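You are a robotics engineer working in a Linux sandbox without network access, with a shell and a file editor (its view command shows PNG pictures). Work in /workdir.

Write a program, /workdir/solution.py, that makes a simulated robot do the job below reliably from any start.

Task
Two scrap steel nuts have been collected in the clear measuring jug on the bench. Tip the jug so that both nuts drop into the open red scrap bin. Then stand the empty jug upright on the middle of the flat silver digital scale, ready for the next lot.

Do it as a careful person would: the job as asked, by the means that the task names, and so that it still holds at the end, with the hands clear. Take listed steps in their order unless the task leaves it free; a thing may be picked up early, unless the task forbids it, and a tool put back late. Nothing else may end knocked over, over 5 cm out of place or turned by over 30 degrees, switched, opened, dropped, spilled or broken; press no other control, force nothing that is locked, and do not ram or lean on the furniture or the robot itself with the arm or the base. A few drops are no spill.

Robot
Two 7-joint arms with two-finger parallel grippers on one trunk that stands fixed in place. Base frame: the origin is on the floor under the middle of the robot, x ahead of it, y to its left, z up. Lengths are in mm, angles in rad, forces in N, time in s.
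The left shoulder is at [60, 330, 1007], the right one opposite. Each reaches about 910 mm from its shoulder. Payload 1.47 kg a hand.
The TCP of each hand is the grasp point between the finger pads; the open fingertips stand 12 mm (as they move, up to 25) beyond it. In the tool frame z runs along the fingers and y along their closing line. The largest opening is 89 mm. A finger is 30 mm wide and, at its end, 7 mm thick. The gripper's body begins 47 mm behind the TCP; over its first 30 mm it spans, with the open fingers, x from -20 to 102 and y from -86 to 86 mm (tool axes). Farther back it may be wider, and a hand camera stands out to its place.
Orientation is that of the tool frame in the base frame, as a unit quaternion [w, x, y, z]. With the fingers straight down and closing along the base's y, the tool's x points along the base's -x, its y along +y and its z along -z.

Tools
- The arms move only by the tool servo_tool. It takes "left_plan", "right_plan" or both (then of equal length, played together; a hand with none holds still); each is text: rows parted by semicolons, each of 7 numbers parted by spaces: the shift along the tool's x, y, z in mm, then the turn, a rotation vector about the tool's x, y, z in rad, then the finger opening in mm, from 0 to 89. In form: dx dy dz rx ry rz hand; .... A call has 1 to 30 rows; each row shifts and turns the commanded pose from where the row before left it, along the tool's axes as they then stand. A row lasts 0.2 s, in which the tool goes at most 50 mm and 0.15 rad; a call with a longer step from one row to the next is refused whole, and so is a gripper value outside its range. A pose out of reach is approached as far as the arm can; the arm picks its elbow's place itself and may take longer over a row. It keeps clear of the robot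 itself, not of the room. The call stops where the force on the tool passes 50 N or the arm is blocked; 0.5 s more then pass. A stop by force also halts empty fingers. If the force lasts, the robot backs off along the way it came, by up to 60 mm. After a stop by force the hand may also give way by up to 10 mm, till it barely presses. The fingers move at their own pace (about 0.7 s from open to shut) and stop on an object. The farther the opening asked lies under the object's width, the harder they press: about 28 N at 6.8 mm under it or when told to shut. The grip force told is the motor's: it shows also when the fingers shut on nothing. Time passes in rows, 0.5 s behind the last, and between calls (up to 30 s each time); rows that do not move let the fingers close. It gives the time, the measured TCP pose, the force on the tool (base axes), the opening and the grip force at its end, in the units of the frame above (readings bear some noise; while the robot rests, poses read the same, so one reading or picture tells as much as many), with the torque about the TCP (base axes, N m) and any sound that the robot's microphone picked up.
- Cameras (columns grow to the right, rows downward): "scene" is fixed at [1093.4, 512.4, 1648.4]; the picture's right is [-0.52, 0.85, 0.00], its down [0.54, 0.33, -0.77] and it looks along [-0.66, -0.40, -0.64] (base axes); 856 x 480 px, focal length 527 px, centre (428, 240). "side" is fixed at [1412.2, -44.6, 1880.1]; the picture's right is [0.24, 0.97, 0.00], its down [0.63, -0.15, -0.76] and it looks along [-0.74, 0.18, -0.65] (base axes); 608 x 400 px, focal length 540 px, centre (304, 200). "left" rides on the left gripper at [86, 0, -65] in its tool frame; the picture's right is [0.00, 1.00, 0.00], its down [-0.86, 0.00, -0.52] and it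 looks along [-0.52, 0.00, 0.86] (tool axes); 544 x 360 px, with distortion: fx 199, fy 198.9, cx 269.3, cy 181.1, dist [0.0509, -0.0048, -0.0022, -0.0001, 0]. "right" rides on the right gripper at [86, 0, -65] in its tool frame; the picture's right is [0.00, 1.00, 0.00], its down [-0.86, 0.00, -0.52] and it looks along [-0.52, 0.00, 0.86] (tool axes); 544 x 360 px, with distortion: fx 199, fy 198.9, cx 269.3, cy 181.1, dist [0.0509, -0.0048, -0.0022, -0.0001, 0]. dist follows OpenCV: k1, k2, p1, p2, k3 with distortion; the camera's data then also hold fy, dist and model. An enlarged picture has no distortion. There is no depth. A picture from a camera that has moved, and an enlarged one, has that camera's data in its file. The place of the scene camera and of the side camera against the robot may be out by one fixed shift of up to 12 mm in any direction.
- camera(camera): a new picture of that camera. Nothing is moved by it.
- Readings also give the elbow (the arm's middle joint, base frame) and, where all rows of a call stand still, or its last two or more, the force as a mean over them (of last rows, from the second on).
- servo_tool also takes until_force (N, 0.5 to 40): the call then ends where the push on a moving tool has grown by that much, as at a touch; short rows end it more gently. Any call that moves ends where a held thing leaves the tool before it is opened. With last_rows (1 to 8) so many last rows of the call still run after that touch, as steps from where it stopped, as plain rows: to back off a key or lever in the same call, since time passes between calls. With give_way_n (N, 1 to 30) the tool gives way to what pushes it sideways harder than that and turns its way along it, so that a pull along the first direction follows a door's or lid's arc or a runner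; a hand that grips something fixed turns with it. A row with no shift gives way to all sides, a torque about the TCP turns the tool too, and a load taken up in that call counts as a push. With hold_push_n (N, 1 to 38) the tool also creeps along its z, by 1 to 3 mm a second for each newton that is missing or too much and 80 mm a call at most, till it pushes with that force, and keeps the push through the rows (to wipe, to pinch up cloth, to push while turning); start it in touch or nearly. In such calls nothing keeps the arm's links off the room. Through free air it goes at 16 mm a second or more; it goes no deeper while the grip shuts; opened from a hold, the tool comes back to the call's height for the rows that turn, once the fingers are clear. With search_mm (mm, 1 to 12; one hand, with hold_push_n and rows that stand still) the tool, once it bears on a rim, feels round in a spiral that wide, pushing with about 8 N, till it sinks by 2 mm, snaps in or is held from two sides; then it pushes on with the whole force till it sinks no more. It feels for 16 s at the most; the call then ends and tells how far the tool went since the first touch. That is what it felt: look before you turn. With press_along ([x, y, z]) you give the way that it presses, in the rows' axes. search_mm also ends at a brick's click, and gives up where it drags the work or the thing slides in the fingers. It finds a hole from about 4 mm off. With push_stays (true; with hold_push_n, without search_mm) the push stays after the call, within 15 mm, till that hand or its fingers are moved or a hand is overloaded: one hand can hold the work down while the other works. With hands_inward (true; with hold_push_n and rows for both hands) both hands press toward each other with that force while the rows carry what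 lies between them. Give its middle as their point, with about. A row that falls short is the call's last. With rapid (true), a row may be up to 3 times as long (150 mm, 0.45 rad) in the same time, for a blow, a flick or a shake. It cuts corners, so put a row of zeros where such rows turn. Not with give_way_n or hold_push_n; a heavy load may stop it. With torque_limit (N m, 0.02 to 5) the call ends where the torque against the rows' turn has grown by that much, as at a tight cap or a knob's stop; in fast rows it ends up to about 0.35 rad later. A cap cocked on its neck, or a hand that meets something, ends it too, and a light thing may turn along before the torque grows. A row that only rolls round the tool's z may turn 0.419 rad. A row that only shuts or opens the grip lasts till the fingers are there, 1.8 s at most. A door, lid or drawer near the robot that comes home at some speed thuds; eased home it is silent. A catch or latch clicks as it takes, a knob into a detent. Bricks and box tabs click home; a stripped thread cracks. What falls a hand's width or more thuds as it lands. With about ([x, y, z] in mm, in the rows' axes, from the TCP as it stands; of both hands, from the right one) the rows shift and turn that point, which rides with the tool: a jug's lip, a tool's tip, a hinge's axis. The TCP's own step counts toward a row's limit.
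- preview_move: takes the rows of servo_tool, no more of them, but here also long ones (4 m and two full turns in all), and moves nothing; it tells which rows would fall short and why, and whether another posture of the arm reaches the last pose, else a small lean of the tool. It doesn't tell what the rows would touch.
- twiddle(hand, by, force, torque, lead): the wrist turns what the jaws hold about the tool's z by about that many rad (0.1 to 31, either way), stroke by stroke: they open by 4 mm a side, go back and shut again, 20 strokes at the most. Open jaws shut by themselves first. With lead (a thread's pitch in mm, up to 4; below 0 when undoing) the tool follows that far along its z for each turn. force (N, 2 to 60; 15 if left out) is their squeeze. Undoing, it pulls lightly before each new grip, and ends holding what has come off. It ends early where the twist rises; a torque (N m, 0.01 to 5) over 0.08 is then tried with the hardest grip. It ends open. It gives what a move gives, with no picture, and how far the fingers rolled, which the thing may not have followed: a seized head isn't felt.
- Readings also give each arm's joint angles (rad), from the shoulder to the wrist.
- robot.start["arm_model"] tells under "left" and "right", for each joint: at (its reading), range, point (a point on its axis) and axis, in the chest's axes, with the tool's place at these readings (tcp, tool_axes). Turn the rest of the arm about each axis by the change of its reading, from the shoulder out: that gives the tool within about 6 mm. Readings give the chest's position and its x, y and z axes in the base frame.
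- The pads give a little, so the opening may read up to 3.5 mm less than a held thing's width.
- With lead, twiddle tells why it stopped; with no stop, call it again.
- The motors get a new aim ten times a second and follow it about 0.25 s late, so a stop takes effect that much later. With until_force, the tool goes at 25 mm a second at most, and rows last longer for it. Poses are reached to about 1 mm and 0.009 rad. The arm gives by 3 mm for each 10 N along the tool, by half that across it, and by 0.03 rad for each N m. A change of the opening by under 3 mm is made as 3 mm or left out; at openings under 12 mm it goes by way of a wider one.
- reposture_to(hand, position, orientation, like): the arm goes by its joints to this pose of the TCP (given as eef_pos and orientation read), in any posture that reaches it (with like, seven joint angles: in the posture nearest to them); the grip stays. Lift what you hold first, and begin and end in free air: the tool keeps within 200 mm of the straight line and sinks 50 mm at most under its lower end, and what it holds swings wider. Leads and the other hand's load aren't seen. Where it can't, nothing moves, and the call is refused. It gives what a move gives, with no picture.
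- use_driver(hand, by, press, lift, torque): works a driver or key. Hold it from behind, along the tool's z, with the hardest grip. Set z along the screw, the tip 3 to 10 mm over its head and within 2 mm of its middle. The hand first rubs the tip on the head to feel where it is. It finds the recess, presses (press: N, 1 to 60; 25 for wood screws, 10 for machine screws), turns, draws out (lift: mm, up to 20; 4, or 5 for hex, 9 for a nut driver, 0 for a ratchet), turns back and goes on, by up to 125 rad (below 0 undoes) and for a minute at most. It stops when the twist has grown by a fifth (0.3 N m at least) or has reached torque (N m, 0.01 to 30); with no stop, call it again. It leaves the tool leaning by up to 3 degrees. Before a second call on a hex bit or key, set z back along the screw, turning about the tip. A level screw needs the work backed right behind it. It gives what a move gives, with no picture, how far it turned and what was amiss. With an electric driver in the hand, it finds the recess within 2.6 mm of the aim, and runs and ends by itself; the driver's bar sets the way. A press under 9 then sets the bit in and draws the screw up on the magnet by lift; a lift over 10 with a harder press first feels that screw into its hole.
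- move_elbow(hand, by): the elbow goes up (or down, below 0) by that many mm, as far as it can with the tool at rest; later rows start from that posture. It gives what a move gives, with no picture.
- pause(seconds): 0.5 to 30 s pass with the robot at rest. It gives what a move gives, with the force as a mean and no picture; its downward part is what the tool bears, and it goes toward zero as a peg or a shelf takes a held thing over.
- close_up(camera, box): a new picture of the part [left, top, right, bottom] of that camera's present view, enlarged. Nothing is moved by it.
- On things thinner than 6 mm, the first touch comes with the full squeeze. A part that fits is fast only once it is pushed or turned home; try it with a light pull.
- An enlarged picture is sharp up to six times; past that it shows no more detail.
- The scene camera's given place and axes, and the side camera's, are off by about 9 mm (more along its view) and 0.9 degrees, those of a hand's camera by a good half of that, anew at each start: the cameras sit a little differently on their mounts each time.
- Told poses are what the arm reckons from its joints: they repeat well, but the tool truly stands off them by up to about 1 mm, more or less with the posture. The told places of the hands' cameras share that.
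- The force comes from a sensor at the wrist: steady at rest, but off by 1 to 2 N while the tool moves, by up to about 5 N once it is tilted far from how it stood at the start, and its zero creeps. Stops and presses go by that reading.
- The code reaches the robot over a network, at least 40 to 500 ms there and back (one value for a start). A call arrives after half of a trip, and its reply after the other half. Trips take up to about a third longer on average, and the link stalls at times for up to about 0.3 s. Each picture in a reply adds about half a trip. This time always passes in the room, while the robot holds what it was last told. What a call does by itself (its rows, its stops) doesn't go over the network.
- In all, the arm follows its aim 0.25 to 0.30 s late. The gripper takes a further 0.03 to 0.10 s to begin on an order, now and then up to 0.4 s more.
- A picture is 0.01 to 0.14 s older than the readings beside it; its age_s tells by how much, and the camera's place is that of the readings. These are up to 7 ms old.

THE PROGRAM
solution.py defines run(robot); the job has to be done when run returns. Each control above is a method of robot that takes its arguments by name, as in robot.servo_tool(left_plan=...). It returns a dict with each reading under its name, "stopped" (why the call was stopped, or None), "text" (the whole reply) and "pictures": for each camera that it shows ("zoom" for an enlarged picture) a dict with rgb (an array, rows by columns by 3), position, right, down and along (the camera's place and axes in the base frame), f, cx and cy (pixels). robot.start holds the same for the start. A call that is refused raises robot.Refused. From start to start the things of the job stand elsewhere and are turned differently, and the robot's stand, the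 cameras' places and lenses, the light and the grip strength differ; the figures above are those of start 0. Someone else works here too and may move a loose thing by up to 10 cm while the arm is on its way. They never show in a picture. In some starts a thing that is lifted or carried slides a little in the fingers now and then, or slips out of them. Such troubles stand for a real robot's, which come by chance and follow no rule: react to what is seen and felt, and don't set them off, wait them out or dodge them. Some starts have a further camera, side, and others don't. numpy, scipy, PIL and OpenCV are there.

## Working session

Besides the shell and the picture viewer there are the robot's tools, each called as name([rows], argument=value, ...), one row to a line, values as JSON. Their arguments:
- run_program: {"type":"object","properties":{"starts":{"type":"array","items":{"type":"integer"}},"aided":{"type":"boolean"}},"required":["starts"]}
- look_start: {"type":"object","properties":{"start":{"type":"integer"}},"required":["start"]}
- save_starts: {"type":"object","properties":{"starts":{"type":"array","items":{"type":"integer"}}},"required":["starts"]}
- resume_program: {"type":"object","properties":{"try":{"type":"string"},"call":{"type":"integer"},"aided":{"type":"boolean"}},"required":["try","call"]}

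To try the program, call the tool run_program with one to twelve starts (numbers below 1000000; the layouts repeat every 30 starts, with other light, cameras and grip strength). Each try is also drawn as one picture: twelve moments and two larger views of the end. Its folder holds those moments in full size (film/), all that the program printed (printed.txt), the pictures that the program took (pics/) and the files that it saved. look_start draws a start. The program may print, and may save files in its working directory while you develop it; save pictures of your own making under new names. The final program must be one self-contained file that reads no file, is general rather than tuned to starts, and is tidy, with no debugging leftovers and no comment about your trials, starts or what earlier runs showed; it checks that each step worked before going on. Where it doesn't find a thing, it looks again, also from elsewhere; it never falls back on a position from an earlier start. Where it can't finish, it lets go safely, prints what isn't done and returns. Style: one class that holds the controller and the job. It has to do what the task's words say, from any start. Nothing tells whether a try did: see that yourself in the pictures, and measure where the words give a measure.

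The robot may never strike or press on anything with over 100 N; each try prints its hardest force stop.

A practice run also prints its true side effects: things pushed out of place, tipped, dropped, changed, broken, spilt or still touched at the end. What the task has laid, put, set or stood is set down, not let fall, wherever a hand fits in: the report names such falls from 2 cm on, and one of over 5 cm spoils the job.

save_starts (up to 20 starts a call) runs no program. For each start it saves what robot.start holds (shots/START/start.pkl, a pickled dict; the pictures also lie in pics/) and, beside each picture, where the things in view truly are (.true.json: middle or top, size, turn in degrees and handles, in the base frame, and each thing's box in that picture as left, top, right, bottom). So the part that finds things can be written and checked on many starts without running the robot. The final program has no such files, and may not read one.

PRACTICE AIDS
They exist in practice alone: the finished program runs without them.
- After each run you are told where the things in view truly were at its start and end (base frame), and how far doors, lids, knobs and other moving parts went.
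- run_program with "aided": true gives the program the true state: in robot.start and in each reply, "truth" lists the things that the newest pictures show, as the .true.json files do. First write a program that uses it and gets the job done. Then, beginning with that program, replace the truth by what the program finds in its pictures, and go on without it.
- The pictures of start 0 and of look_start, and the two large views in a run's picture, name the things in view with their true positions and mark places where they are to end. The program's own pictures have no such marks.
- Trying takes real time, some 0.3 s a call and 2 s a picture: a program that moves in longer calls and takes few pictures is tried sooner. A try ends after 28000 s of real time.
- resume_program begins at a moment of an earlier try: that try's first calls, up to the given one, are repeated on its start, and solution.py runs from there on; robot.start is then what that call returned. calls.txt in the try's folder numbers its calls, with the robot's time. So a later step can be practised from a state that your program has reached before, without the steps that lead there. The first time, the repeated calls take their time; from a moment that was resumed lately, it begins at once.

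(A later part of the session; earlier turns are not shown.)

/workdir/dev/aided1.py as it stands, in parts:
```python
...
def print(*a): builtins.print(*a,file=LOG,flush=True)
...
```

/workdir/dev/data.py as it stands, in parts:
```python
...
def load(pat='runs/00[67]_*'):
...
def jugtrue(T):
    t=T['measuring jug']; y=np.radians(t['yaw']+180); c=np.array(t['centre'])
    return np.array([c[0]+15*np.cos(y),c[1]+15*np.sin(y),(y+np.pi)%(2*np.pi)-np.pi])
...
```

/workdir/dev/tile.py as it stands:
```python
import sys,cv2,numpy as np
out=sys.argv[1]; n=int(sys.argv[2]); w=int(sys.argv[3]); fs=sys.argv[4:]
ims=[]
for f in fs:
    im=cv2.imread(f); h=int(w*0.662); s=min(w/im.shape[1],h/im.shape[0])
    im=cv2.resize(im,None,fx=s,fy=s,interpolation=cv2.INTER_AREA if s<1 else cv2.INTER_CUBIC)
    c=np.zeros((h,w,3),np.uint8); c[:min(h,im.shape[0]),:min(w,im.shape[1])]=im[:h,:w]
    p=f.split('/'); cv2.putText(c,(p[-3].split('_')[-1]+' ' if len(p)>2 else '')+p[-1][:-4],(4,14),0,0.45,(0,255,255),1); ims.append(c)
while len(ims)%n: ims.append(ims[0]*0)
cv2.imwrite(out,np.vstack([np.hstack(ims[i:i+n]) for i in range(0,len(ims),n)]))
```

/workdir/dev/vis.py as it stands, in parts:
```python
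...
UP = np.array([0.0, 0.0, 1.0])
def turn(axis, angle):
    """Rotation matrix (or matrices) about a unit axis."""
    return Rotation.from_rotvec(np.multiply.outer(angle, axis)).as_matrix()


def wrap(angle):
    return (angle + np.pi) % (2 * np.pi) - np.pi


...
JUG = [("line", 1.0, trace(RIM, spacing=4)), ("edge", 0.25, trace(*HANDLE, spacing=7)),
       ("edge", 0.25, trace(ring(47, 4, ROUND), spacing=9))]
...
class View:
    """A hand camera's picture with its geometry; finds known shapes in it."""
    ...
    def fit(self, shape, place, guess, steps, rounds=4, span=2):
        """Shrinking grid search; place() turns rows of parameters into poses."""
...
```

```bash
cd /workdir; cat dev/aided1.py; cat dev/data.py; cat dev/e1.py; cat dev/g4.py
```

```text
import numpy as np
from scipy.spatial.transform import Rotation as Rot
def tool_axes(yaw,pitch):
    z=np.array([np.cos(yaw)*np.cos(pitch),np.sin(yaw)*np.cos(pitch),-np.sin(pitch)])
    x=np.array([np.cos(yaw)*np.sin(pitch),np.sin(yaw)*np.sin(pitch),np.cos(pitch)])
    return np.column_stack([x,np.cross(z,x),z])
def quat(R):
    q=Rot.from_matrix(R).as_quat(); return [float(q[3]),float(q[0]),float(q[1]),float(q[2])]
def mat(q): return Rot.from_quat([q[1],q[2],q[3],q[0]]).as_matrix()
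def rod(a,t):
    K=np.array([[0,-a[2],a[1]],[a[2],0,-a[0]],[-a[1],a[0],0]])
    return np.eye(3)+np.sin(t)*K+(1-np.cos(t))*K@K
class Arm:
    def __init__(s,start,hand):
        m=start['arm_model'][hand]; o=np.array(start['chest position']); C=np.array(start['chest axes']).T
        s.at=np.array(m['at']); s.ax=np.array(m['axis'])@C.T; s.ax/=np.linalg.norm(s.ax,axis=1)[:,None]
        s.pt=np.array(m['point'])@C.T+o; s.tcp=C@np.array(m['tcp'])+o; s.R=C@np.array(m['tool_axes']).T; s.rng=np.array(m['range'])
    def fk(s,q):
        R=np.eye(3); t=np.zeros(3); P=[];A=[]
        for i in range(7):
            P.append(R@s.pt[i]+t); A.append(R@s.ax[i])
            Ri=rod(s.ax[i],q[i]-s.at[i]); t=t+R@(s.pt[i]-Ri@s.pt[i]); R=R@Ri
        return R@s.tcp+t,R@s.R,np.array(P),np.array(A)
    def ik(s,p,R,q0,n=100):
        q=np.array(q0,float)
        for _ in range(n):
            pp,RR,P,A=s.fk(q)
            e=np.r_[(p-pp)/300,Rot.from_matrix(R@RR.T).as_rotvec()]
            if np.linalg.norm(e)<1e-3: return q,True
            J=np.vstack([np.cross(A,pp-P).T/300,A.T])
            dq=J.T@np.linalg.solve(J@J.T+1e-3*np.eye(6),e)
            dq*=min(1,0.3/np.abs(dq).max())
            q=np.clip(q+dq,s.rng[:,0]+0.03,s.rng[:,1]-0.03)
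        return q,False
import pickle,builtins
LOG=open('log.txt','w')
def print(*a): builtins.print(*a,file=LOG,flush=True)
class B:
    def __init__(s,robot,hand):
        s.r=robot; s.hand=hand; s.last=robot.start; s.a=Arm(robot.start,hand); s.saved=[]; s.w=89
    def pose(s): return np.array(s.last[s.hand+'_eef_pos']),mat(s.last[s.hand+'_orientation'])
    def show(s,tag=''):
        r=s.last;h=s.hand
        print(tag,r['clock'],r['stopped'],r[h+'_eef_pos'],'F',r[h+'_wrist_force'],'T',r[h+'_torque'],'w',r[h+'_width'],r[h+'_grip_force'],'q',r[h+'_joint angles'],list(r['pictures']),r.get('heard'))
    def go(s,p,R,like):
        q,ok=s.a.ik(np.array(p,float),R,like)
        s.last=s.r.reposture_to(hand=s.hand,position=[float(v) for v in p],orientation=quat(R),like=[float(v) for v in q]); s.show('go')
    def move(s,ways,w=None,v=30,om=0.12,tag='move',**kw):
        p,R=s.pose(); rows=[]
        if w is not None: s.w=w
        for p1,R1 in ways:
            p1=np.array(p1,float); rv=Rot.from_matrix(R.T@R1).as_rotvec()
            n=max(1,int(np.ceil(max(np.linalg.norm(p1-p)/v,np.linalg.norm(rv)/om))))
            dR=Rot.from_rotvec(rv/n).as_matrix(); d=(p1-p)/n
            for i in range(n):
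                rows.append(' '.join('%.4f'%x for x in [*(R.T@d),*(rv/n),s.w])); R=R@dR
            p=p1
        for i in range(0,len(rows),30):
            s.last=s.r.servo_tool(**{s.hand+'_plan':';'.join(rows[i:i+30])},**kw); s.show(tag)
            if s.last['stopped']: break
    def grip(s,w):
        s.w=w; s.last=s.r.servo_tool(**{s.hand+'_plan':'0 0 0 0 0 0 %g'%w}); s.show('grip')
    def pic(s,cam=None,box=None):
        cam=cam or s.hand
        r=s.r.close_up(camera=cam,box=box) if box else s.r.camera(camera=cam); s.saved.append(r); return r
    def save(s): pickle.dump(s.saved,open('saved.pkl','wb'))
def TA(y,p): return tool_axes(np.radians(y),np.radians(p))
Rz=lambda a: rod(np.array([0,0,1.]),a)
def run(robot):
    s=robot.start; T={}
    def upd(r,tag=''):
        nuts=[]
        for t in r.get('truth',[]):
            if 'nut' in t['name']: nuts.append(t['centre'])
            else: T[t['name']]=t
        r['tag']=tag
        print('  TRUTH',tag,[(t['name'][-4:],t.get('centre',t.get('top')),t.get('yaw'),t.get('tilt')) for t in r.get('truth',[]) if t['name'] in('measuring jug','scrap bin','kitchen scale pan')],nuts)
    upd(s,'start')
    hand='left' if abs(T['measuring jug']['yaw'])>160 else 'right'
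    other='left' if hand=='right' else 'right'; sg=1 if hand=='left' else -1
    b=B(robot,hand); o=B(robot,other); sh=b.a.pt[0]
    def look(tag,cam=None,box=None): upd(b.pic(cam,box),tag)
    like=np.array([0,-0.6,0,2.4,0,0.6,0])
    o.go([330,-sg*260,1330],TA(sg*25,35),like)
    b.go([400,sg*200,1250],TA(0,38),like)
    look('survey'); look('survey_other',other)
    p=np.radians(20); G=tool_axes(0,p); g=np.array([-95,0,95.])
    def jug():
        t=T['measuring jug']; return np.array(t['handles'][0])+[0,0,15],np.radians(t['yaw']+180)
    h,jy=jug()
    b.move([(h+[0,0,215]-50*Rz(jy)[:,0],tool_axes(jy,np.radians(45)))],v=45)
    look('above'); look('above_zoom',box=[150,70,390,230])
    for _ in range(3):
        h,jy=jug()
        b.move([(h-70*tool_axes(jy,p)[:,2]+[0,0,15],tool_axes(jy,p))],w=65,v=40)
        look('pre')
        if np.linalg.norm(jug()[0]-h)<5: break
    b.move([(h,tool_axes(jy,p))],v=20)
    look('at')
    b.grip(0)
    b.move([(h+[0,0,15],tool_axes(jy,p))],v=10); look('lift1')
    b.move([(h+[0,0,155],tool_axes(jy,p))],v=25); look('lift2')
    bn=np.array(T['scrap bin']['centre'])
    head=np.arctan2(bn[1]-sh[1],bn[0]-sh[0]); beta=np.radians(15); side=sg
    dj=np.array([np.sin(beta),side*np.cos(beta),0]); ax=np.cross([0,0,1],dj); lip=60*dj+[0,0,145]
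    ways=[]
    for th in np.radians(np.arange(0,121,10)):
        J=rod(ax,th); z=J@G[:,2]; Y=Rz(head-np.arctan2(z[1],z[0])); J=Y@J
        low=min((J@(50*dj))[2],(J@lip)[2])
        c=bn-25*(Y@dj)-J@lip; c[2]=1000-low
        ways.append((c+J@g,J@G))
    b.move(ways[:1],v=35); look('overbin')
    b.move(ways[1:10],om=0.1)
    b.move(ways[10:],om=0.04); look('tip')
    b.move(ways[-2::-1],om=0.1); look('poured')
    t=T['kitchen scale pan']; sc=np.array(t['top'])
    yaw=np.arctan2(sc[1]-sh[1],sc[0]-sh[0]); sy=np.radians(t['yaw']+90); yaw=sy+np.clip(yaw-sy,-0.4,0.4)
    t=sc+Rz(yaw)@g; R=tool_axes(yaw,p)
    b.move([(t+[0,0,140]-110*Rz(yaw)[:,0],R)],v=35); look('scale_far')
    b.move([(t+[0,0,140],R),(t+[0,0,20],R)],v=30); look('scale_hover')
    b.move([(t+[0,0,-8],R)],v=4,until_force=4)
    b.grip(55); look('open')
    b.move([(t-80*R[:,2],R),(t+[0,0,215]-50*Rz(yaw)[:,0],tool_axes(yaw,np.radians(45)))],v=35,w=55); look('end')
    look('end_zoom',box=[150,50,390,210]); b.save()
import pickle,glob,numpy as np,cv2
def load(pat='runs/00[67]_*'):
    for run in sorted(glob.glob('/workdir/'+pat)):
        try: L=pickle.load(open(run+'/saved.pkl','rb'))
        except FileNotFoundError: continue
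        T={}; D={}
        for r in L:
            nuts=[]
            for t in r.get('truth',[]):
                if 'nut' in t['name']: nuts.append(t['centre'])
                else: T[t['name']]=t
            D[r['tag']]=(list(r['pictures'].values())[0],dict(T,nuts=nuts))
        yield run.split('start')[-1],D
def jugtrue(T):
    t=T['measuring jug']; y=np.radians(t['yaw']+180); c=np.array(t['centre'])
    return np.array([c[0]+15*np.cos(y),c[1]+15*np.sin(y),(y+np.pi)%(2*np.pi)-np.pi])
def project(P,X):
    d=X-P['position']; z=d@P['along']; x=d@P['right']/z; y=d@P['down']/z
    if 'dist' in P:
        k1,k2,p1,p2,k3=P['dist']; r=x*x+y*y; k=1+r*(k1+r*(k2+r*k3))
        x,y=x*k+2*p1*x*y+p2*(r+2*x*x),y*k+p1*(r+2*y*y)+2*p2*x*y
    return np.stack([P['cx']+P['f']*x,P['cy']+P.get('fy',P['f'])*y],-1)
def ortho(P,c,yaw,z,half,res):
    a=np.arange(-half,half,res); u,v=np.meshgrid(a,a)
    X=np.stack([c[0]+np.cos(yaw)*u-np.sin(yaw)*v,c[1]+np.sin(yaw)*u+np.cos(yaw)*v,0*u+z],-1)
    uv=project(P,X).astype(np.float32)
    return cv2.remap(P['rgb'],uv[...,0],uv[...,1],cv2.INTER_CUBIC)
import sys,time; sys.path.insert(0,'/workdir/dev')
from data import load,jugtrue
from vis import *
np.set_printoptions(precision=1,suppress=True,linewidth=220)
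AREA=((350,950),(-650,650))
what=sys.argv[1]; tags=sys.argv[2:]
for tag in tags:
    res=[];t0=time.time();names=[]
    for s,D in load():
        P,T=D[tag]; v=View(P)
        if what=='jug':
            tr=jugtrue(T); z=868 if 'end' in tag else 850
            p,sc=v.find_jug(z,AREA if 'survey' in tag else ((tr[0]-130,tr[0]+130),(tr[1]-130,tr[1]+130)))
        if what=='bin':
            t=T['scrap bin']; tr=np.r_[t['centre'][:2],np.radians(t['yaw']-90)]; p,sc=v.find_bin(AREA if 'survey' in tag else ((tr[0]-130,tr[0]+130),(tr[1]-130,tr[1]+130))); z=850
        if what=='scale':
            t=T['kitchen scale pan']; tr=np.r_[t['top'][:2],np.radians(t['yaw']+90)]; p,sc=v.find_scale(AREA if 'survey' in tag else ((tr[0]-130,tr[0]+130),(tr[1]-130,tr[1]+130))); z=868
        res.append([p[0]-tr[0],p[1]-tr[1],p[2]-z,np.degrees(wrap(p[3]-tr[2])),sc*100]); names.append(s)
    print(tag,'%.2fs'%((time.time()-t0)/len(res)),' '.join('%4s'%n for n in names) if tag==tags[0] else '')
    for n,r in zip(('dx','dy','dz','yaw','sc'),np.array(res).T):
        if r.any(): print('  %-10s'%n,' '.join('%4.0f'%x for x in r))
import sys; sys.path.insert(0,'/workdir/dev')
from data import load,jugtrue
from vis import *
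A=dict(load())
def toolframe(P):
    z=0.856*P['along']-0.517*P['down']; y=P['right']; x=np.cross(y,z); R=np.column_stack([x,y,z])
    return R,P['position']-R@[86,0,-65]
def draw(im,v,X,S,off,col):
    for p in (v.project(X)[0]+0.5-off)*S-0.5: cv2.circle(im,(int(round(p[0])),int(round(p[1]))),1,col,-1)
out=[]
for s in ('7','59'):
    P,T=A[s]['above']; v=View(P); R,t=toolframe(P); print(P['f'],P['cx'],P['cy'])
    im=cv2.resize((255*(P['rgb'][200:360,40:500,::-1]/255.)**0.6).astype(np.uint8),None,fx=3.5,fy=3.5,interpolation=cv2.INTER_CUBIC)
    for sg in (1,-1):
        y=44.5*sg
        pts=trace([(15,y,-35),(15,y,12),(-15,y,12),(-15,y,-35)],[(15,y+7*sg,-35),(15,y+7*sg,12),(15,y,12)],spacing=3)[0]
        draw(im,v,pts@R.T+t,3.5,np.array([40,200]),(0,255,0))
    out.append(im)
row=[]
for s,tag in (('7','above'),('59','survey'),('55','lift2')):
    P,T=A[s][tag]; v=View(P); b=T['scrap bin']
    p,sc=v.find_bin(((b['centre'][0]-100,b['centre'][0]+100),(b['centre'][1]-100,b['centre'][1]+100)))
    X=BIN[0][2][0]@turn(UP,p[3]).T+p[:3]; uv=v.project(X)[0]; c=(uv.min(0)+uv.max(0))/2; h=(uv.max(0)-uv.min(0)).max()/2+10; S=536/2/h; off=c-h
    im=cv2.warpAffine(P['rgb'][:,:,::-1].copy(),np.array([[S,0,(0.5-off[0])*S-.5],[0,S,(0.5-off[1])*S-.5]]),(536,536),flags=cv2.INTER_CUBIC)
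    draw(im,v,X,S,off,(0,255,0)); row.append(im)
row=np.hstack(row); out=[o[:,:1608] for o in out]
cv2.imwrite('dev/v.png',np.vstack(out+[row]))
```

```bash
cd /workdir; python3 dev/tile.py dev/v.png 4 480 $(ls runs/007_start59/pics/*.png | head -16); ls runs/007_start59/pics runs/007_start59; cat runs/007_start59/log.txt | cut -c1-330
```

```text
runs/007_start59:
calls.txt
film
film.png
log.txt
pics
printed.txt
saved.pkl
solution.py

runs/007_start59/pics:
000_left.json
000_left.png
000_right.json
000_right.png
000_scene.json
000_scene.png
000_side.json
000_side.png
004_left.json
004_left.png
006_right.json
006_right.png
008_left.json
008_left.png
009_zoom.json
009_zoom.png
012_left.json
012_left.png
014_left.json
014_left.png
018_left.json
018_left.png
020_left.json
020_left.png
023_left.json
023_left.png
027_left.json
027_left.png
030_left.json
030_left.png
032_left.json
032_left.png
035_left.json
035_left.png
039_left.json
039_left.png
041_left.json
041_left.png
042_zoom.json
042_zoom.png
  TRUTH start [(' jug', [635.0, 334.0, 922.0], 180.0, 0), (' bin', [768.0, 133.0, 912.0], 108.0, 0), (' pan', [658.0, -76.0, 868.0], -90.0, None)] [[630.0, 334.0, 860.0], [670.0, 334.0, 860.0]]
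go 6.4 None [329.5, -260.3, 1330.5] F [0.1, 0.2, 0.0] T [-0.01, 0.02, -0.02] w 88.7 0.1 q [-0.623, -0.579, 0.096, 1.637, -2.346, -1.438, 2.344] [] None
go 11.0 None [400.3, 200.0, 1250.3] F [-0.6, 0.1, 0.0] T [-0.01, -0.07, -0.01] w 88.7 0.1 q [0.522, -0.883, 0.045, 2.318, -0.501, 0.951, 0.7] [] None
  TRUTH survey [(' jug', [635.0, 334.0, 922.0], 180.0, 0), (' bin', [768.0, 133.0, 912.0], 108.0, 0), (' pan', [658.0, -76.0, 868.0], -90.0, None)] [[630.0, 334.0, 860.0], [670.0, 334.0, 860.0]]
  TRUTH survey_other [(' jug', [635.0, 334.0, 922.0], 180.0, 0), (' bin', [768.0, 133.0, 912.0], 108.0, 0), (' pan', [658.0, -76.0, 868.0], -90.0, None)] [[630.0, 334.0, 860.0], [670.0, 334.0, 860.0]]
move 14.3 None [504.7, 334.0, 1160.8] F [-0.6, -0.2, -0.1] T [0.02, -0.08, 0.02] w 88.7 0.1 q [0.536, -0.717, -0.426, 2.388, -0.553, 0.677, 0.389] [] None
  TRUTH above [(' jug', [635.0, 334.0, 922.0], 180.0, 0), (' bin', [768.0, 133.0, 912.0], 108.0, 0), (' pan', [658.0, -76.0, 868.0], -90.0, None)] [[630.0, 334.0, 860.0], [670.0, 334.0, 860.0]]
  TRUTH above_zoom [(' jug', [635.0, 334.0, 922.0], 180.0, 0), (' bin', [768.0, 133.0, 912.0], 108.0, 0), (' pan', [658.0, -76.0, 868.0], -90.0, None)] [[630.0, 334.0, 860.0], [670.0, 334.0, 860.0]]
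move 17.6 None [488.5, 333.7, 984.0] F [-0.5, -0.2, -0.2] T [0.01, -0.09, 0.01] w 64.8 0.0 q [-0.808, -0.234, 0.714, 3.028, -0.188, -0.951, 0.216] [] None
  TRUTH pre [(' jug', [635.0, 334.0, 922.0], 180.0, 0), (' bin', [768.0, 133.0, 912.0], 108.0, 0), (' pan', [658.0, -76.0, 868.0], -90.0, None)] [[630.0, 334.0, 860.0], [670.0, 334.0, 860.0]]
move 20.0 None [556.1, 334.1, 944.5] F [-0.7, 0.2, -0.2] T [-0.02, -0.07, -0.02] w 64.8 0.1 q [-0.749, 0.271, 0.784, 2.787, 0.096, -1.072, -0.218] [] None
  TRUTH at [(' jug', [635.0, 334.0, 922.0], 180.0, 0), (' bin', [768.0, 133.0, 912.0], 108.0, 0), (' pan', [658.0, -76.0, 868.0], -90.0, None)] [[630.0, 334.0, 860.0], [670.0, 334.0, 860.0]]
grip 22.2 None [555.8, 334.4, 944.6] F [-0.7, 0.0, -0.4] T [0.0, -0.1, -0.01] w 21.7 24.0 q [-0.749, 0.269, 0.784, 2.789, 0.096, -1.072, -0.218] [] None
move 23.6 None [554.7, 334.4, 958.8] F [-0.6, 0.2, -2.5] T [-0.01, 0.1, -0.01] w 21.7 23.9 q [-0.784, 0.175, 0.799, 2.803, 0.058, -1.004, -0.148] [] None
  TRUTH lift1 [(' jug', [634.0, 333.0, 937.0], 180.0, 0), (' bin', [768.0, 133.0, 912.0], 108.0, 0), (' pan', [658.0, -76.0, 868.0], -90.0, None)] [[629.0, 333.0, 875.0], [669.0, 333.0, 874.0]]
move 26.4 None [554.4, 334.1, 1100.6] F [-0.5, -0.4, -2.9] T [0.02, 0.09, 0.05] w 21.7 24.3 q [-0.641, -0.41, 0.382, 2.679, -0.695, -0.517, 0.677] [] None
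  TRUTH lift2 [(' jug', [634.0, 333.0, 1080.0], 180.0, 0), (' bin', [768.0, 133.0, 912.0], 108.0, 0), (' pan', [658.0, -76.0, 868.0], -90.0, None)] [[631.0, 336.0, 1017.0], [671.0, 336.0, 1018.0]]
move 29.6 None [634.4, 86.7, 1095.1] F [-0.8, 0.3, -2.3] T [0.05, 0.13, 0.0] w 21.7 23.6 q [-1.365, -0.311, 1.672, 2.292, -0.15, -0.412, 0.438] [] None
  TRUTH overbin [(' jug', [711.0, 64.0, 1073.0], 164.0, 0), (' bin', [768.0, 133.0, 912.0], 108.0, 0), (' pan', [658.0, -76.0, 868.0], -90.0, None)] [[708.0, 68.0, 1011.0], [746.0, 57.0, 1012.0]]
move 34.8 None [682.2, 48.9, 1085.0] F [-0.6, 0.1, -2.6] T [0.08, 0.13, 0.02] w 21.7 23.9 q [-2.112, -0.365, 2.569, 2.08, 0.302, -0.557, 1.648] [] None
move 38.8 None [681.8, 92.9, 1098.3] F [-0.7, 0.1, -1.6] T [0.03, 0.1, 0.01] w 21.7 23.6 q [-2.258, -0.41, 2.604, 2.152, 0.127, -0.887, 2.281] [] thud, thud
  TRUTH tip [(' jug', [762.0, 75.0, 1092.0], -179.0, 120), (' bin', [767.0, 135.0, 912.0], 108.0, 0), (' pan', [658.0, -76.0, 868.0], -90.0, None)] [[758.0, 190.0, 860.0], [691.0, 84.0, 860.0]]
move 45.3 None [633.7, 85.8, 1095.5] F [-0.4, 0.4, -1.7] T [0.02, 0.07, -0.03] w 21.7 23.3 q [-1.353, -0.367, 1.59, 2.272, -0.386, -0.412, 0.695] [] None
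  TRUTH poured [(' jug', [710.0, 64.0, 1073.0], 165.0, 0), (' bin', [767.0, 135.0, 912.0], 108.0, 0), (' pan', [658.0, -76.0, 868.0], -90.0, None)] [[758.0, 190.0, 860.0], [691.0, 84.0, 860.0]]
move 48.1 None [468.5, 5.0, 1102.2] F [-1.0, -0.1, -1.2] T [0.08, 0.11, 0.06] w 21.7 23.9 q [-0.387, -0.609, 0.949, 2.608, -0.333, -0.333, 0.794] [] None
  TRUTH scale_far [(' jug', [541.0, -28.0, 1081.0], 157.0, 0), (' bin', [767.0, 135.0, 912.0], 108.0, 0), (' pan', [658.0, -76.0, 868.0], -90.0, None)] [[758.0, 190.0, 860.0], [691.0, 84.0, 860.0]]
move 52.1 None [571.9, -39.3, 983.8] F [-0.7, -0.2, -1.7] T [0.06, 0.07, 0.07] w 21.7 23.7 q [-1.375, -0.757, 1.866, 2.316, -0.152, -0.632, 0.857] [] None
  TRUTH scale_hover [(' jug', [645.0, -71.0, 962.0], 157.0, 0), (' bin', [767.0, 135.0, 912.0], 108.0, 0), (' pan', [658.0, -76.0, 868.0], -90.0, None)] [[758.0, 190.0, 860.0], [691.0, 84.0, 860.0]]
move 55.4 stopped in row 8 (left hand): the force on the tool changed by as much as was asked; the commanded pose now lies on the row's line, as far along as the tool got [570.5, -38.6, 962.6] F [-0.4, 0.1, 0.0] T [-0.01, -0.04, 0.0] w 21.7 24.2 q [-1.405, -0.819, 1.908, 2.321, -0.113, -0.681, 0.876] [] None
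grip 57.5 None [570.6, -38.7, 961.6] F [-0.7, 0.1, 0.0] T [0.0, -0.05, 0.03] w 54.9 0.1 q [-1.407, -0.822, 1.909, 2.321, -0.112, -0.684, 0.878] [] None
  TRUTH open [(' jug', [644.0, -71.0, 940.0], 157.0, 0), (' bin', [767.0, 135.0, 912.0], 108.0, 0), (' pan', [658.0, -76.0, 868.0], -90.0, None)] [[758.0, 190.0, 860.0], [691.0, 84.0, 860.0]]
move 61.1 None [524.8, -19.7, 1178.0] F [-0.3, 0.2, -0.1] T [-0.01, -0.05, 0.0] w 54.9 0.1 q [-0.094, -0.209, 0.723, 1.948, -0.101, 0.595, 0.335] [] None
  TRUTH end [(' jug', [644.0, -71.0, 940.0], 157.0, 0), (' bin', [767.0, 135.0, 912.0], 108.0, 0), (' pan', [658.0, -76.0, 868.0], -90.0, None)] [[758.0, 190.0, 860.0], [691.0, 84.0, 860.0]]
  TRUTH end_zoom [(' jug', [644.0, -71.0, 940.0], 157.0, 0), (' bin', [767.0, 135.0, 912.0], 108.0, 0), (' pan', [658.0, -76.0, 868.0], -90.0, None)] [[758.0, 190.0, 860.0], [691.0, 84.0, 860.0]]
```

View /workdir/dev/v.png

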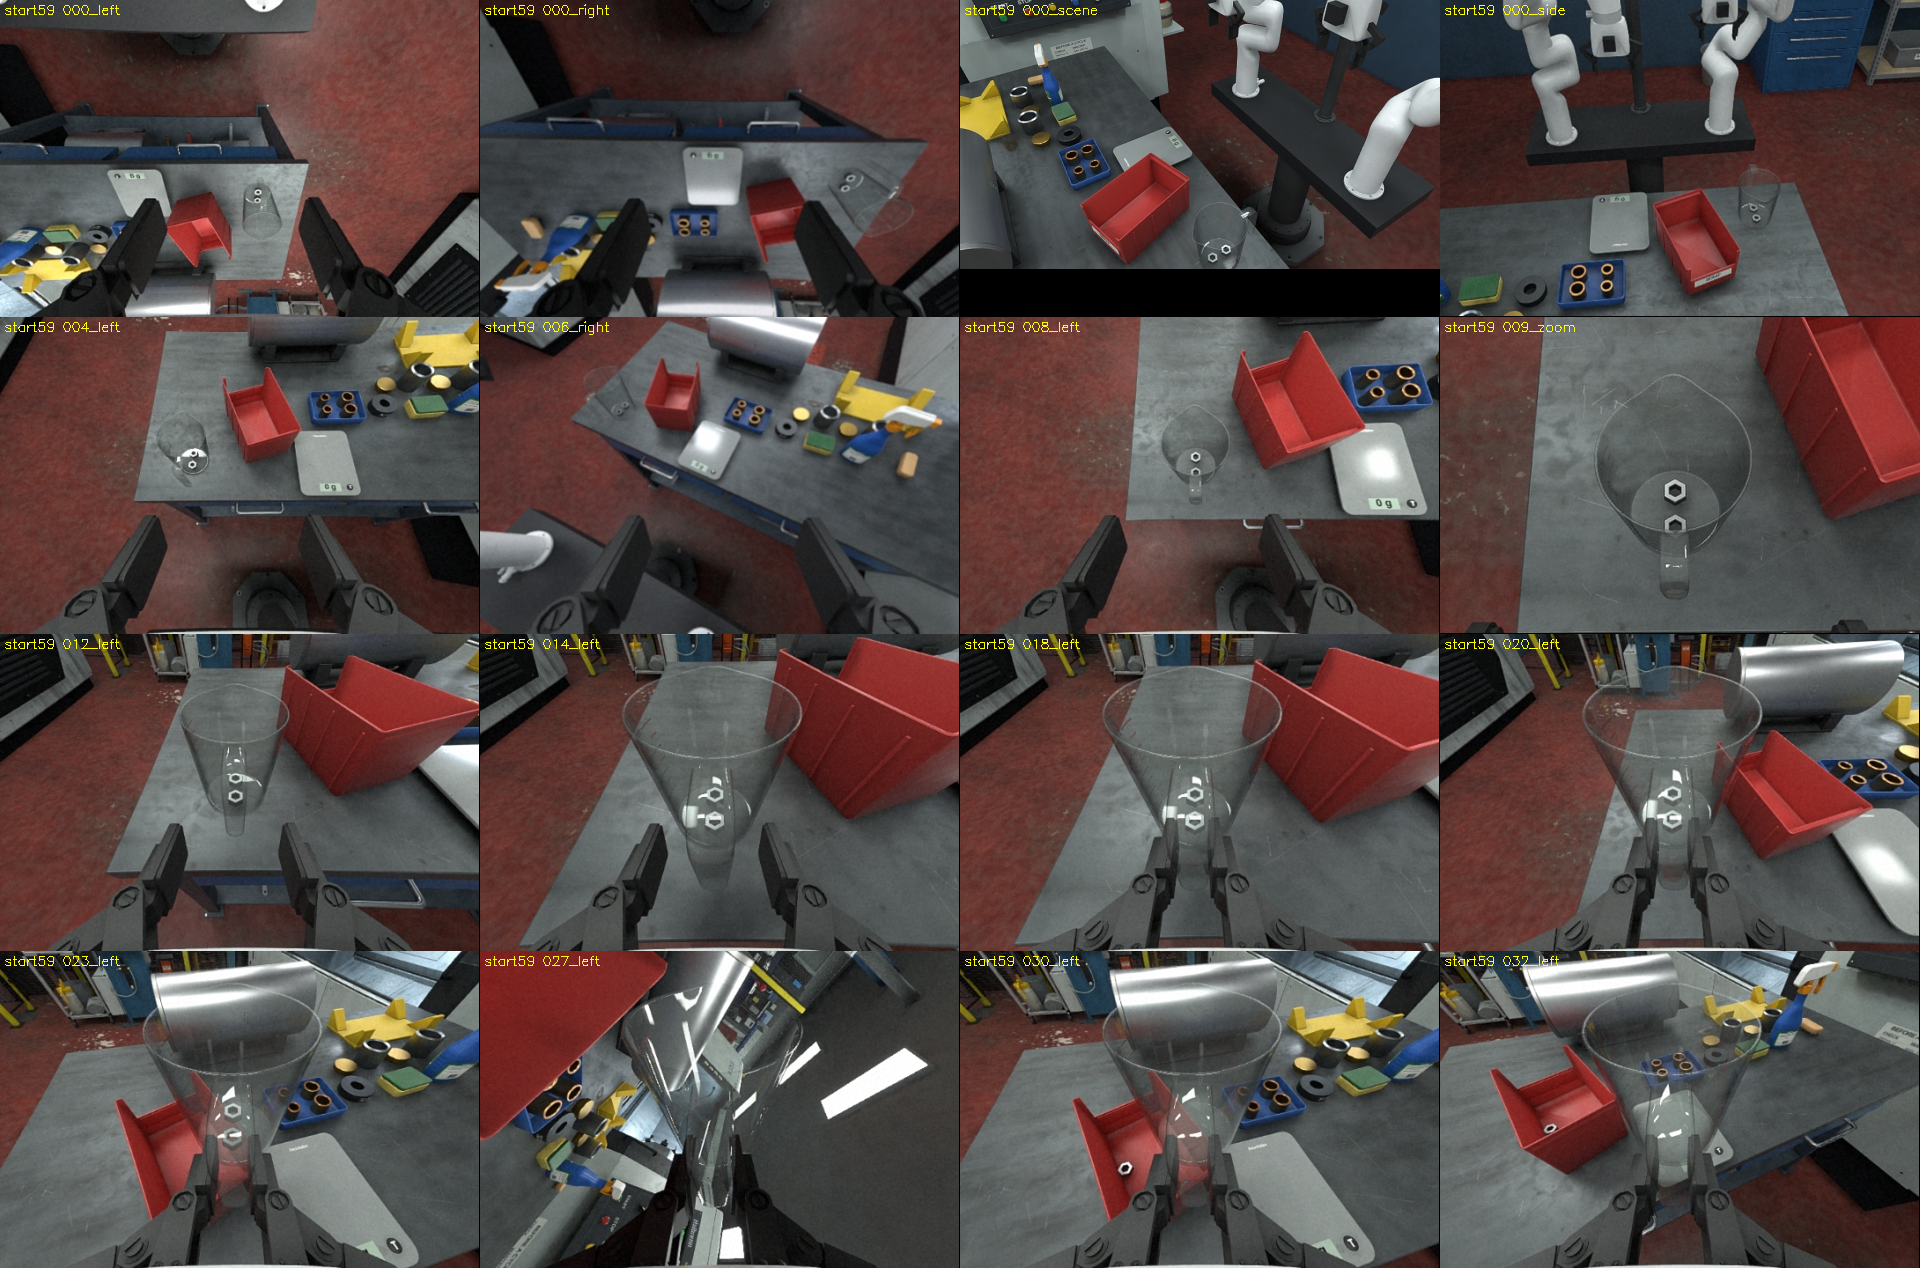

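```bash
cd /workdir; cat > dev/e3.py <<'EOF'
import sys,time; sys.path.insert(0,'/workdir/dev')
from data import load,jugtrue
from vis import *
np.set_printoptions(precision=1,suppress=True,linewidth=220)
def toolframe(P):
    z=0.856*P['along']-0.517*P['down']; y=P['right']; x=np.cross(y,z); R=np.column_stack([x,y,z])
    return R,P['position']-R@[86,0,-65]
Y=np.array([0,1.,0])
for s,D in load():
    P,T=D['lift1']; v=View(P); R,t=toolframe(P); tr=jugtrue(T); z=T['measuring jug']['centre'][2]-72
    p,sc=v.fit(JUG,upright,np.array([tr[0],tr[1],z,tr[2]]),np.array([3,3,3,0.0]),rounds=1,span=5)
    p,sc=v.fit(JUG,upright,p,np.array([1.5,1.5,1.5,0.02]),rounds=3)
    Rr=R.T@turn(UP,p[3]); pr=R.T@(p[:3]-t)
    line='%3s ref %s t%s sc%.2f |'%(s,p[:3]-[tr[0],tr[1],z],T['measuring jug']['tilt'],sc)
    for tag in ('lift2','overbin','poured','scale_far','scale_hover'):
        P,T=D[tag]; v=View(P); R,t=toolframe(P)
        def place(q):
            S=turn(Y,q[:,2]); return R@S@Rr, t+(S@pr+np.column_stack([q[:,0],0*q[:,0],q[:,1]]))@R.T
        q,sc=v.fit(JUG,place,np.zeros(3),np.array([0,0,0.004]),rounds=1,span=120)
        q,sc2=v.fit(JUG,place,q,np.array([1,1,0.008]),rounds=3,span=3)
        line+=' %2d:%5.1f(%4.1f %4.1f)%.2f'%(T['measuring jug']['tilt'],-np.degrees(q[2]),q[0],q[1],sc2)
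    print(line)
EOF
python3 dev/e3.py; python3 dev/e1.py scale survey survey_other scale_far scale_hover end_zoom
```

```text
  1 ref [-1.5 -1.1  8.2] t0 sc0.83 |  0: -0.0( 0.0 -0.2)0.81  0: -0.3(-0.2  1.2)0.68  0:  0.1( 0.5 -0.2)0.68  0: -0.5(-0.2  1.2)0.75  3:  2.8(-0.5  1.0)0.76
 13 ref [-5.6  0.8  5.6] t0 sc0.82 |  0:  0.2( 0.5 -0.5)0.86  0:  0.1( 0.5  0.0)0.71  0:  0.6( 1.0 -1.0)0.72  0:  0.3( 0.5 -0.2)0.68  0:  0.5( 0.8 -1.2)0.79
 16 ref [ 0.  -3.8 -4.1] t0 sc0.81 |  0: -0.1( 0.0 -0.5)0.83  0: -0.2(-0.2  0.8)0.79  0: -0.3(-1.0  1.5)0.68  0: -0.5(-1.0  1.8)0.72  0: -0.3(-1.0  1.5)0.79
 17 ref [-3.4  2.2 -1.9] t0 sc0.77 |  1: -0.1(-0.2  0.2)0.78  0: -0.1(-0.5  0.5)0.68  0: -0.0(-0.5  0.5)0.62  0:  0.2(-0.2  0.0)0.59  0:  0.1(-0.2  0.2)0.74
  3 ref [-1.5  0.   1.1] t0 sc0.79 |  0:  0.6( 0.8 -1.8)0.82  3:  3.2(-0.5  1.8)0.75  3:  3.1(-0.2  1.2)0.72  4:  3.1(-0.2  2.2)0.61  3:  3.9( 1.0 -3.0)0.78
  5 ref [-4.1 -7.1  3.4] t0 sc0.77 |  0:  0.9( 2.0  0.8)0.75  0:  1.1( 2.2  1.2)0.56  2:  1.5( 1.2  2.8)0.48  2:  1.5( 1.5  0.8)0.39  2:  2.8( 2.0  0.0)0.36
  7 ref [ 3.8  0.4 -4.5] t0 sc0.84 |  0:  0.2( 0.2  0.0)0.85  3:  3.7( 0.8  1.2)0.69  1: -0.5( 3.0 -1.2)0.23  0: -8.8(-1.8 -1.8)0.39  1: 16.2(-3.0  3.2)0.28
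  9 ref [-1.9 -3.   1.1] t0 sc0.79 |  0:  0.9( 1.2 -2.2)0.77 10: 11.1( 1.2 -2.5)0.68 10:  9.5(-3.0  4.5)0.39 10: -4.1(-0.8  0.8)0.35  8:  9.9(-0.5  2.2)0.33
 42 ref [0.4 3.4 0.4] t0 sc0.86 |  0: -0.1(-0.2  0.2)0.82  3:  3.0( 0.2  1.0)0.69  3:  3.0( 0.2  1.0)0.70  3:  3.2( 0.8  0.0)0.66  3:  2.9( 0.0  1.0)0.90
 44 ref [ 0.8  1.1 -3. ] t0 sc0.86 |  1:  0.5( 0.5 -0.5)0.87  0:  0.6( 0.5 -0.2)0.70  1: -7.6( 0.2  1.8)0.37  1: -7.3(-1.0  0.5)0.40  1:  0.1(-1.2  1.8)0.36
 48 ref [2.6 4.5 1.9] t1 sc0.72 |  0: -1.3(-2.8  1.0)0.82  0: -1.1(-2.5  0.8)0.65  0: -1.0(-2.2  0.5)0.67  0: -1.3(-2.8  1.2)0.60  0: -1.3(-2.8  1.5)0.78
 50 ref [ 9.  -5.2 -5.6] t1 sc0.81 |  0:  0.7( 1.2 -1.5)0.85  4:  3.8( 1.2  0.5)0.69 10: 10.3( 1.2 -4.5)0.38 11:  9.6( 0.5 -3.2)0.54  8:  9.2(-1.2  3.0)0.56
 51 ref [-3.4  3.  -1.9] t1 sc0.82 |  1:  0.3( 0.5 -0.5)0.78  0:  0.8( 1.2 -2.2)0.72  0:  0.6( 1.2 -2.0)0.69  0:  0.7( 1.2 -1.5)0.68  0:  0.6( 1.0 -1.2)0.83
 52 ref [-3.4  0.8 -3. ] t0 sc0.86 |  0: -0.3(-0.8  1.2)0.88  0: -0.6(-1.0  1.0)0.78  3:  3.1(-0.2  3.8)0.33  4:  5.0( 0.0 -1.2)0.38  8:  9.3( 1.0 -2.8)0.62
 54 ref [-4.5 -1.5  6. ] t1 sc0.78 |  0:  0.3( 0.5 -1.2)0.70  3:  3.6( 0.5  2.5)0.55 11: 11.0(-1.5 -1.0)0.45 12: 11.1(-0.8 -4.2)0.37  9: 11.0( 0.5  3.5)0.34
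 55 ref [ 0.8  3.8 -0.4] t1 sc0.88 |  0:  0.2( 0.5 -0.8)0.82  0:  0.5( 0.8 -0.8)0.76  0:  0.5( 0.5 -0.2)0.67  1:  0.2( 0.2  0.2)0.58  0:  0.2( 0.0  0.0)0.75
 56 ref [-6.   1.1 10.1] t1 sc0.77 |  0:  0.7( 1.2 -1.5)0.64  0:  0.8( 0.0  2.0)0.58  0:  0.8( 0.0  0.5)0.55  1: -0.0( 0.0  1.2)0.56  4:  4.5(-0.2  0.8)0.52
 58 ref [-4.5 -1.1  4.1] t1 sc0.80 |  0:  0.5( 0.8 -1.0)0.84  0:  0.9( 1.2 -2.0)0.71  0:  0.6( 1.0 -1.5)0.66  0:  0.1( 0.2 -0.2)0.61  0:  0.1( 0.2  0.0)0.73
 59 ref [ 2.6  4.5 -3.4] t0 sc0.91 |  0:  0.1( 0.2  0.0)0.85  0:  0.2( 0.2 -0.2)0.74  0: -0.5(-1.0  1.8)0.68  0: -0.6(-1.0  1.5)0.70  0: -0.0( 0.0  0.8)0.81
 66 ref [ 0.8  1.5 -0.8] t0 sc0.84 |  0: -0.6(-0.8  1.5)0.85  0: -0.2( 0.0  0.2)0.81  0: -0.3( 0.0  0.8)0.81  0: -0.2( 0.2  0.8)0.70  0: -0.2( 0.2  0.8)0.86
survey 0.11s    1   13   16   17    3    5    7    9   42   44   48   50   51   52   54   55   56   58   59   66
  dx            6    1   -4   -6   -4   -4   -1   -6    1   -2   13    5   -6   -6   -0    0    1    2    4    4
  dy           -9    0    4    1   -2  -14    4   -0    3   13   12   10    6    2   -4    9  -13   -3    8    2
  yaw          -0    0   -0   -1   -0    1   -1    0   -0    0    1    0    0    0    1    1   -1    0    1    0
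  sc           84   87   85   66   85   87   83   81   76   75   86   68   86   87   80   88   60   82   81   83
survey_other 0.11s 
  dx            8    6   -1   -2    4   -6   -5   -8   -5   -7   14    6   -4   12    2    6   -1   -3   12   -4
  dy            2   12    6    3    5    2   -1    6   -0   -2   -6    5    5    2    4   -0    0   -1   -2    6
  yaw           0   -1   -1   -1    1    0   -0    0   -1   -1    0   -1   -0    0   -0    0   -1    0   -0   -1
  sc           78   80   79   79   81   80   84   83   86   82   81   81   69   76   77   81   83   85   79   75
scale_far 0.10s 
  dx            4   -2   -2   -6   -4   -6  -35   -4    2   -2   10    5   -4   -5   -2    2   -2   -2    4    4
  dy           -5    2   -2    4    1   -6    1    0    4    5    4   -4    7    4    2    5   -2   -1    4    3
  yaw          -1   -0   -1    0   -0   -0 -180   -1    0    0    1    1    0   -1    1   -0   -2    0    0   -0
  sc           32   36   37   43   46   40   38   41   43   42   39   37   46   44   38   45   26   39   39   36
scale_hover 0.10s 
  dx            5    2  -37   -4   -2   -6   -3   -4  -34    0    8 -157   -4   -8  -37    2  -32   -4    3    2
  dy           -2    3   -2    4    1   -6 -115   -1    3    2    3   84    6    2    0    4   -0   -0    4   14
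  yaw          -0    1  179   -0   -1   -0    1    0 -180    0    1 -179    0   -1 -178    1  180    0    1  -91
  sc           25   32   31   38   44   41   13   44   43   30   45    2   40   28   31   43   23   36   30   17
end_zoom 0.11s 
  dx            5    2   -4   -6   -2   -7   -1   -6   -0   -2    9    0   -5   -6    0    0    2    0    0    1
  dy           -5    2   -2    4   -0   -7    2    0    4    5    5   -2    6    3    2    6   -2   -1    4    2
  yaw           0    0   -0    0   -0    0   -1    0    1    0    1    0    0    0    1    0   -0    1    0    0
  sc           43   47   43   46   49   47   39   47   48   45   54   33   47   45   39   48   34   48   42   47
```

```bash
cd /workdir; cat > dev/g5.py <<'EOF'
import sys; sys.path.insert(0,'/workdir/dev')
from data import load,jugtrue
from vis import *
A=dict(load())
rows=[]
for s in ('7','44','9','54'):
    rows.append(np.hstack([cv2.resize(A[s][t][0]['rgb'][:,110:430,::-1],None,fx=1.2,fy=1.2) for t in ('lift1','overbin','poured','scale_hover','open')]))
    for t in ('lift1','overbin','poured','scale_far','scale_hover','open'):
        P,T=A[s][t]; z=0.856*P['along']-0.517*P['down']; y=P['right']; x=np.cross(y,z); R=np.column_stack([x,y,z]); tcp=P['position']-R@[86,0,-65]
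        j=T['measuring jug']; print(s,t,'centre',np.round(R.T@(np.array(j['centre'])-tcp),0),'handle',np.round(R.T@(np.array(j['handles'][0])-tcp),0),'dyaw %.0f'%np.degrees(wrap(np.radians(j['yaw']+180)-np.arctan2(z[1],z[0]))),'tilt',j['tilt'])
cv2.imwrite('dev/v.png',np.vstack(rows))
EOF
python3 dev/g5.py
```

```text
7 lift1 centre [ 5.  1. 84.] handle [-15.  -0.   5.] dyaw -0 tilt 0
7 overbin centre [ 0. -0. 84.] handle [-15.  -0.   5.] dyaw 0 tilt 3
7 poured centre [ 5. -9. 83.] handle [-16.  -0.   5.] dyaw 6 tilt 1
7 scale_far centre [ 6. -9. 82.] handle [-16.  -1.   5.] dyaw 6 tilt 0
7 scale_hover centre [ 6. -8. 83.] handle [-16.  -0.   5.] dyaw 6 tilt 1
7 open centre [ 5. -7. 84.] handle [-15.  -0.   5.] dyaw 5 tilt 0
44 lift1 centre [ 5. -1. 83.] handle [-15.  -1.   5.] dyaw -0 tilt 0
44 overbin centre [ 5. -0. 84.] handle [-15.  -0.   5.] dyaw -0 tilt 0
44 poured centre [ 7. -6. 83.] handle [-15.  -1.   6.] dyaw 4 tilt 1
44 scale_far centre [ 8. -6. 83.] handle [-15.  -0.   6.] dyaw 4 tilt 1
44 scale_hover centre [ 7. -6. 84.] handle [-15.  -0.   6.] dyaw 4 tilt 1
44 open centre [ 7. -6. 86.] handle [-13.  -0.   8.] dyaw 4 tilt 0
9 lift1 centre [ 5.  1. 83.] handle [-16.   0.   4.] dyaw -1 tilt 0
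9 overbin centre [-9. -1. 84.] handle [-16.  -0.   3.] dyaw 1 tilt 10
9 poured centre [-9. -6. 84.] handle [-17.   0.   4.] dyaw 4 tilt 10
9 scale_far centre [-9. -6. 84.] handle [-17.   0.   5.] dyaw 4 tilt 10
9 scale_hover centre [-8. -6. 84.] handle [-16.  -1.   4.] dyaw 4 tilt 8
9 open centre [ 4. -5. 84.] handle [-17.   0.   6.] dyaw 3 tilt 0
54 lift1 centre [ 5.  0. 83.] handle [-15.  -2.   5.] dyaw -2 tilt 1
54 overbin centre [ 0. -0. 85.] handle [-16.  -2.   5.] dyaw -1 tilt 3
54 poured centre [-11.  -4.  85.] handle [-16.  -1.   5.] dyaw 3 tilt 11
54 scale_far centre [-12.  -5.  86.] handle [-16.  -1.   5.] dyaw 3 tilt 12
54 scale_hover centre [-10.  -5.  86.] handle [-16.  -1.   6.] dyaw 3 tilt 9
54 open centre [ 6. -3. 84.] handle [-15.  -0.   6.] dyaw 2 tilt 0
```

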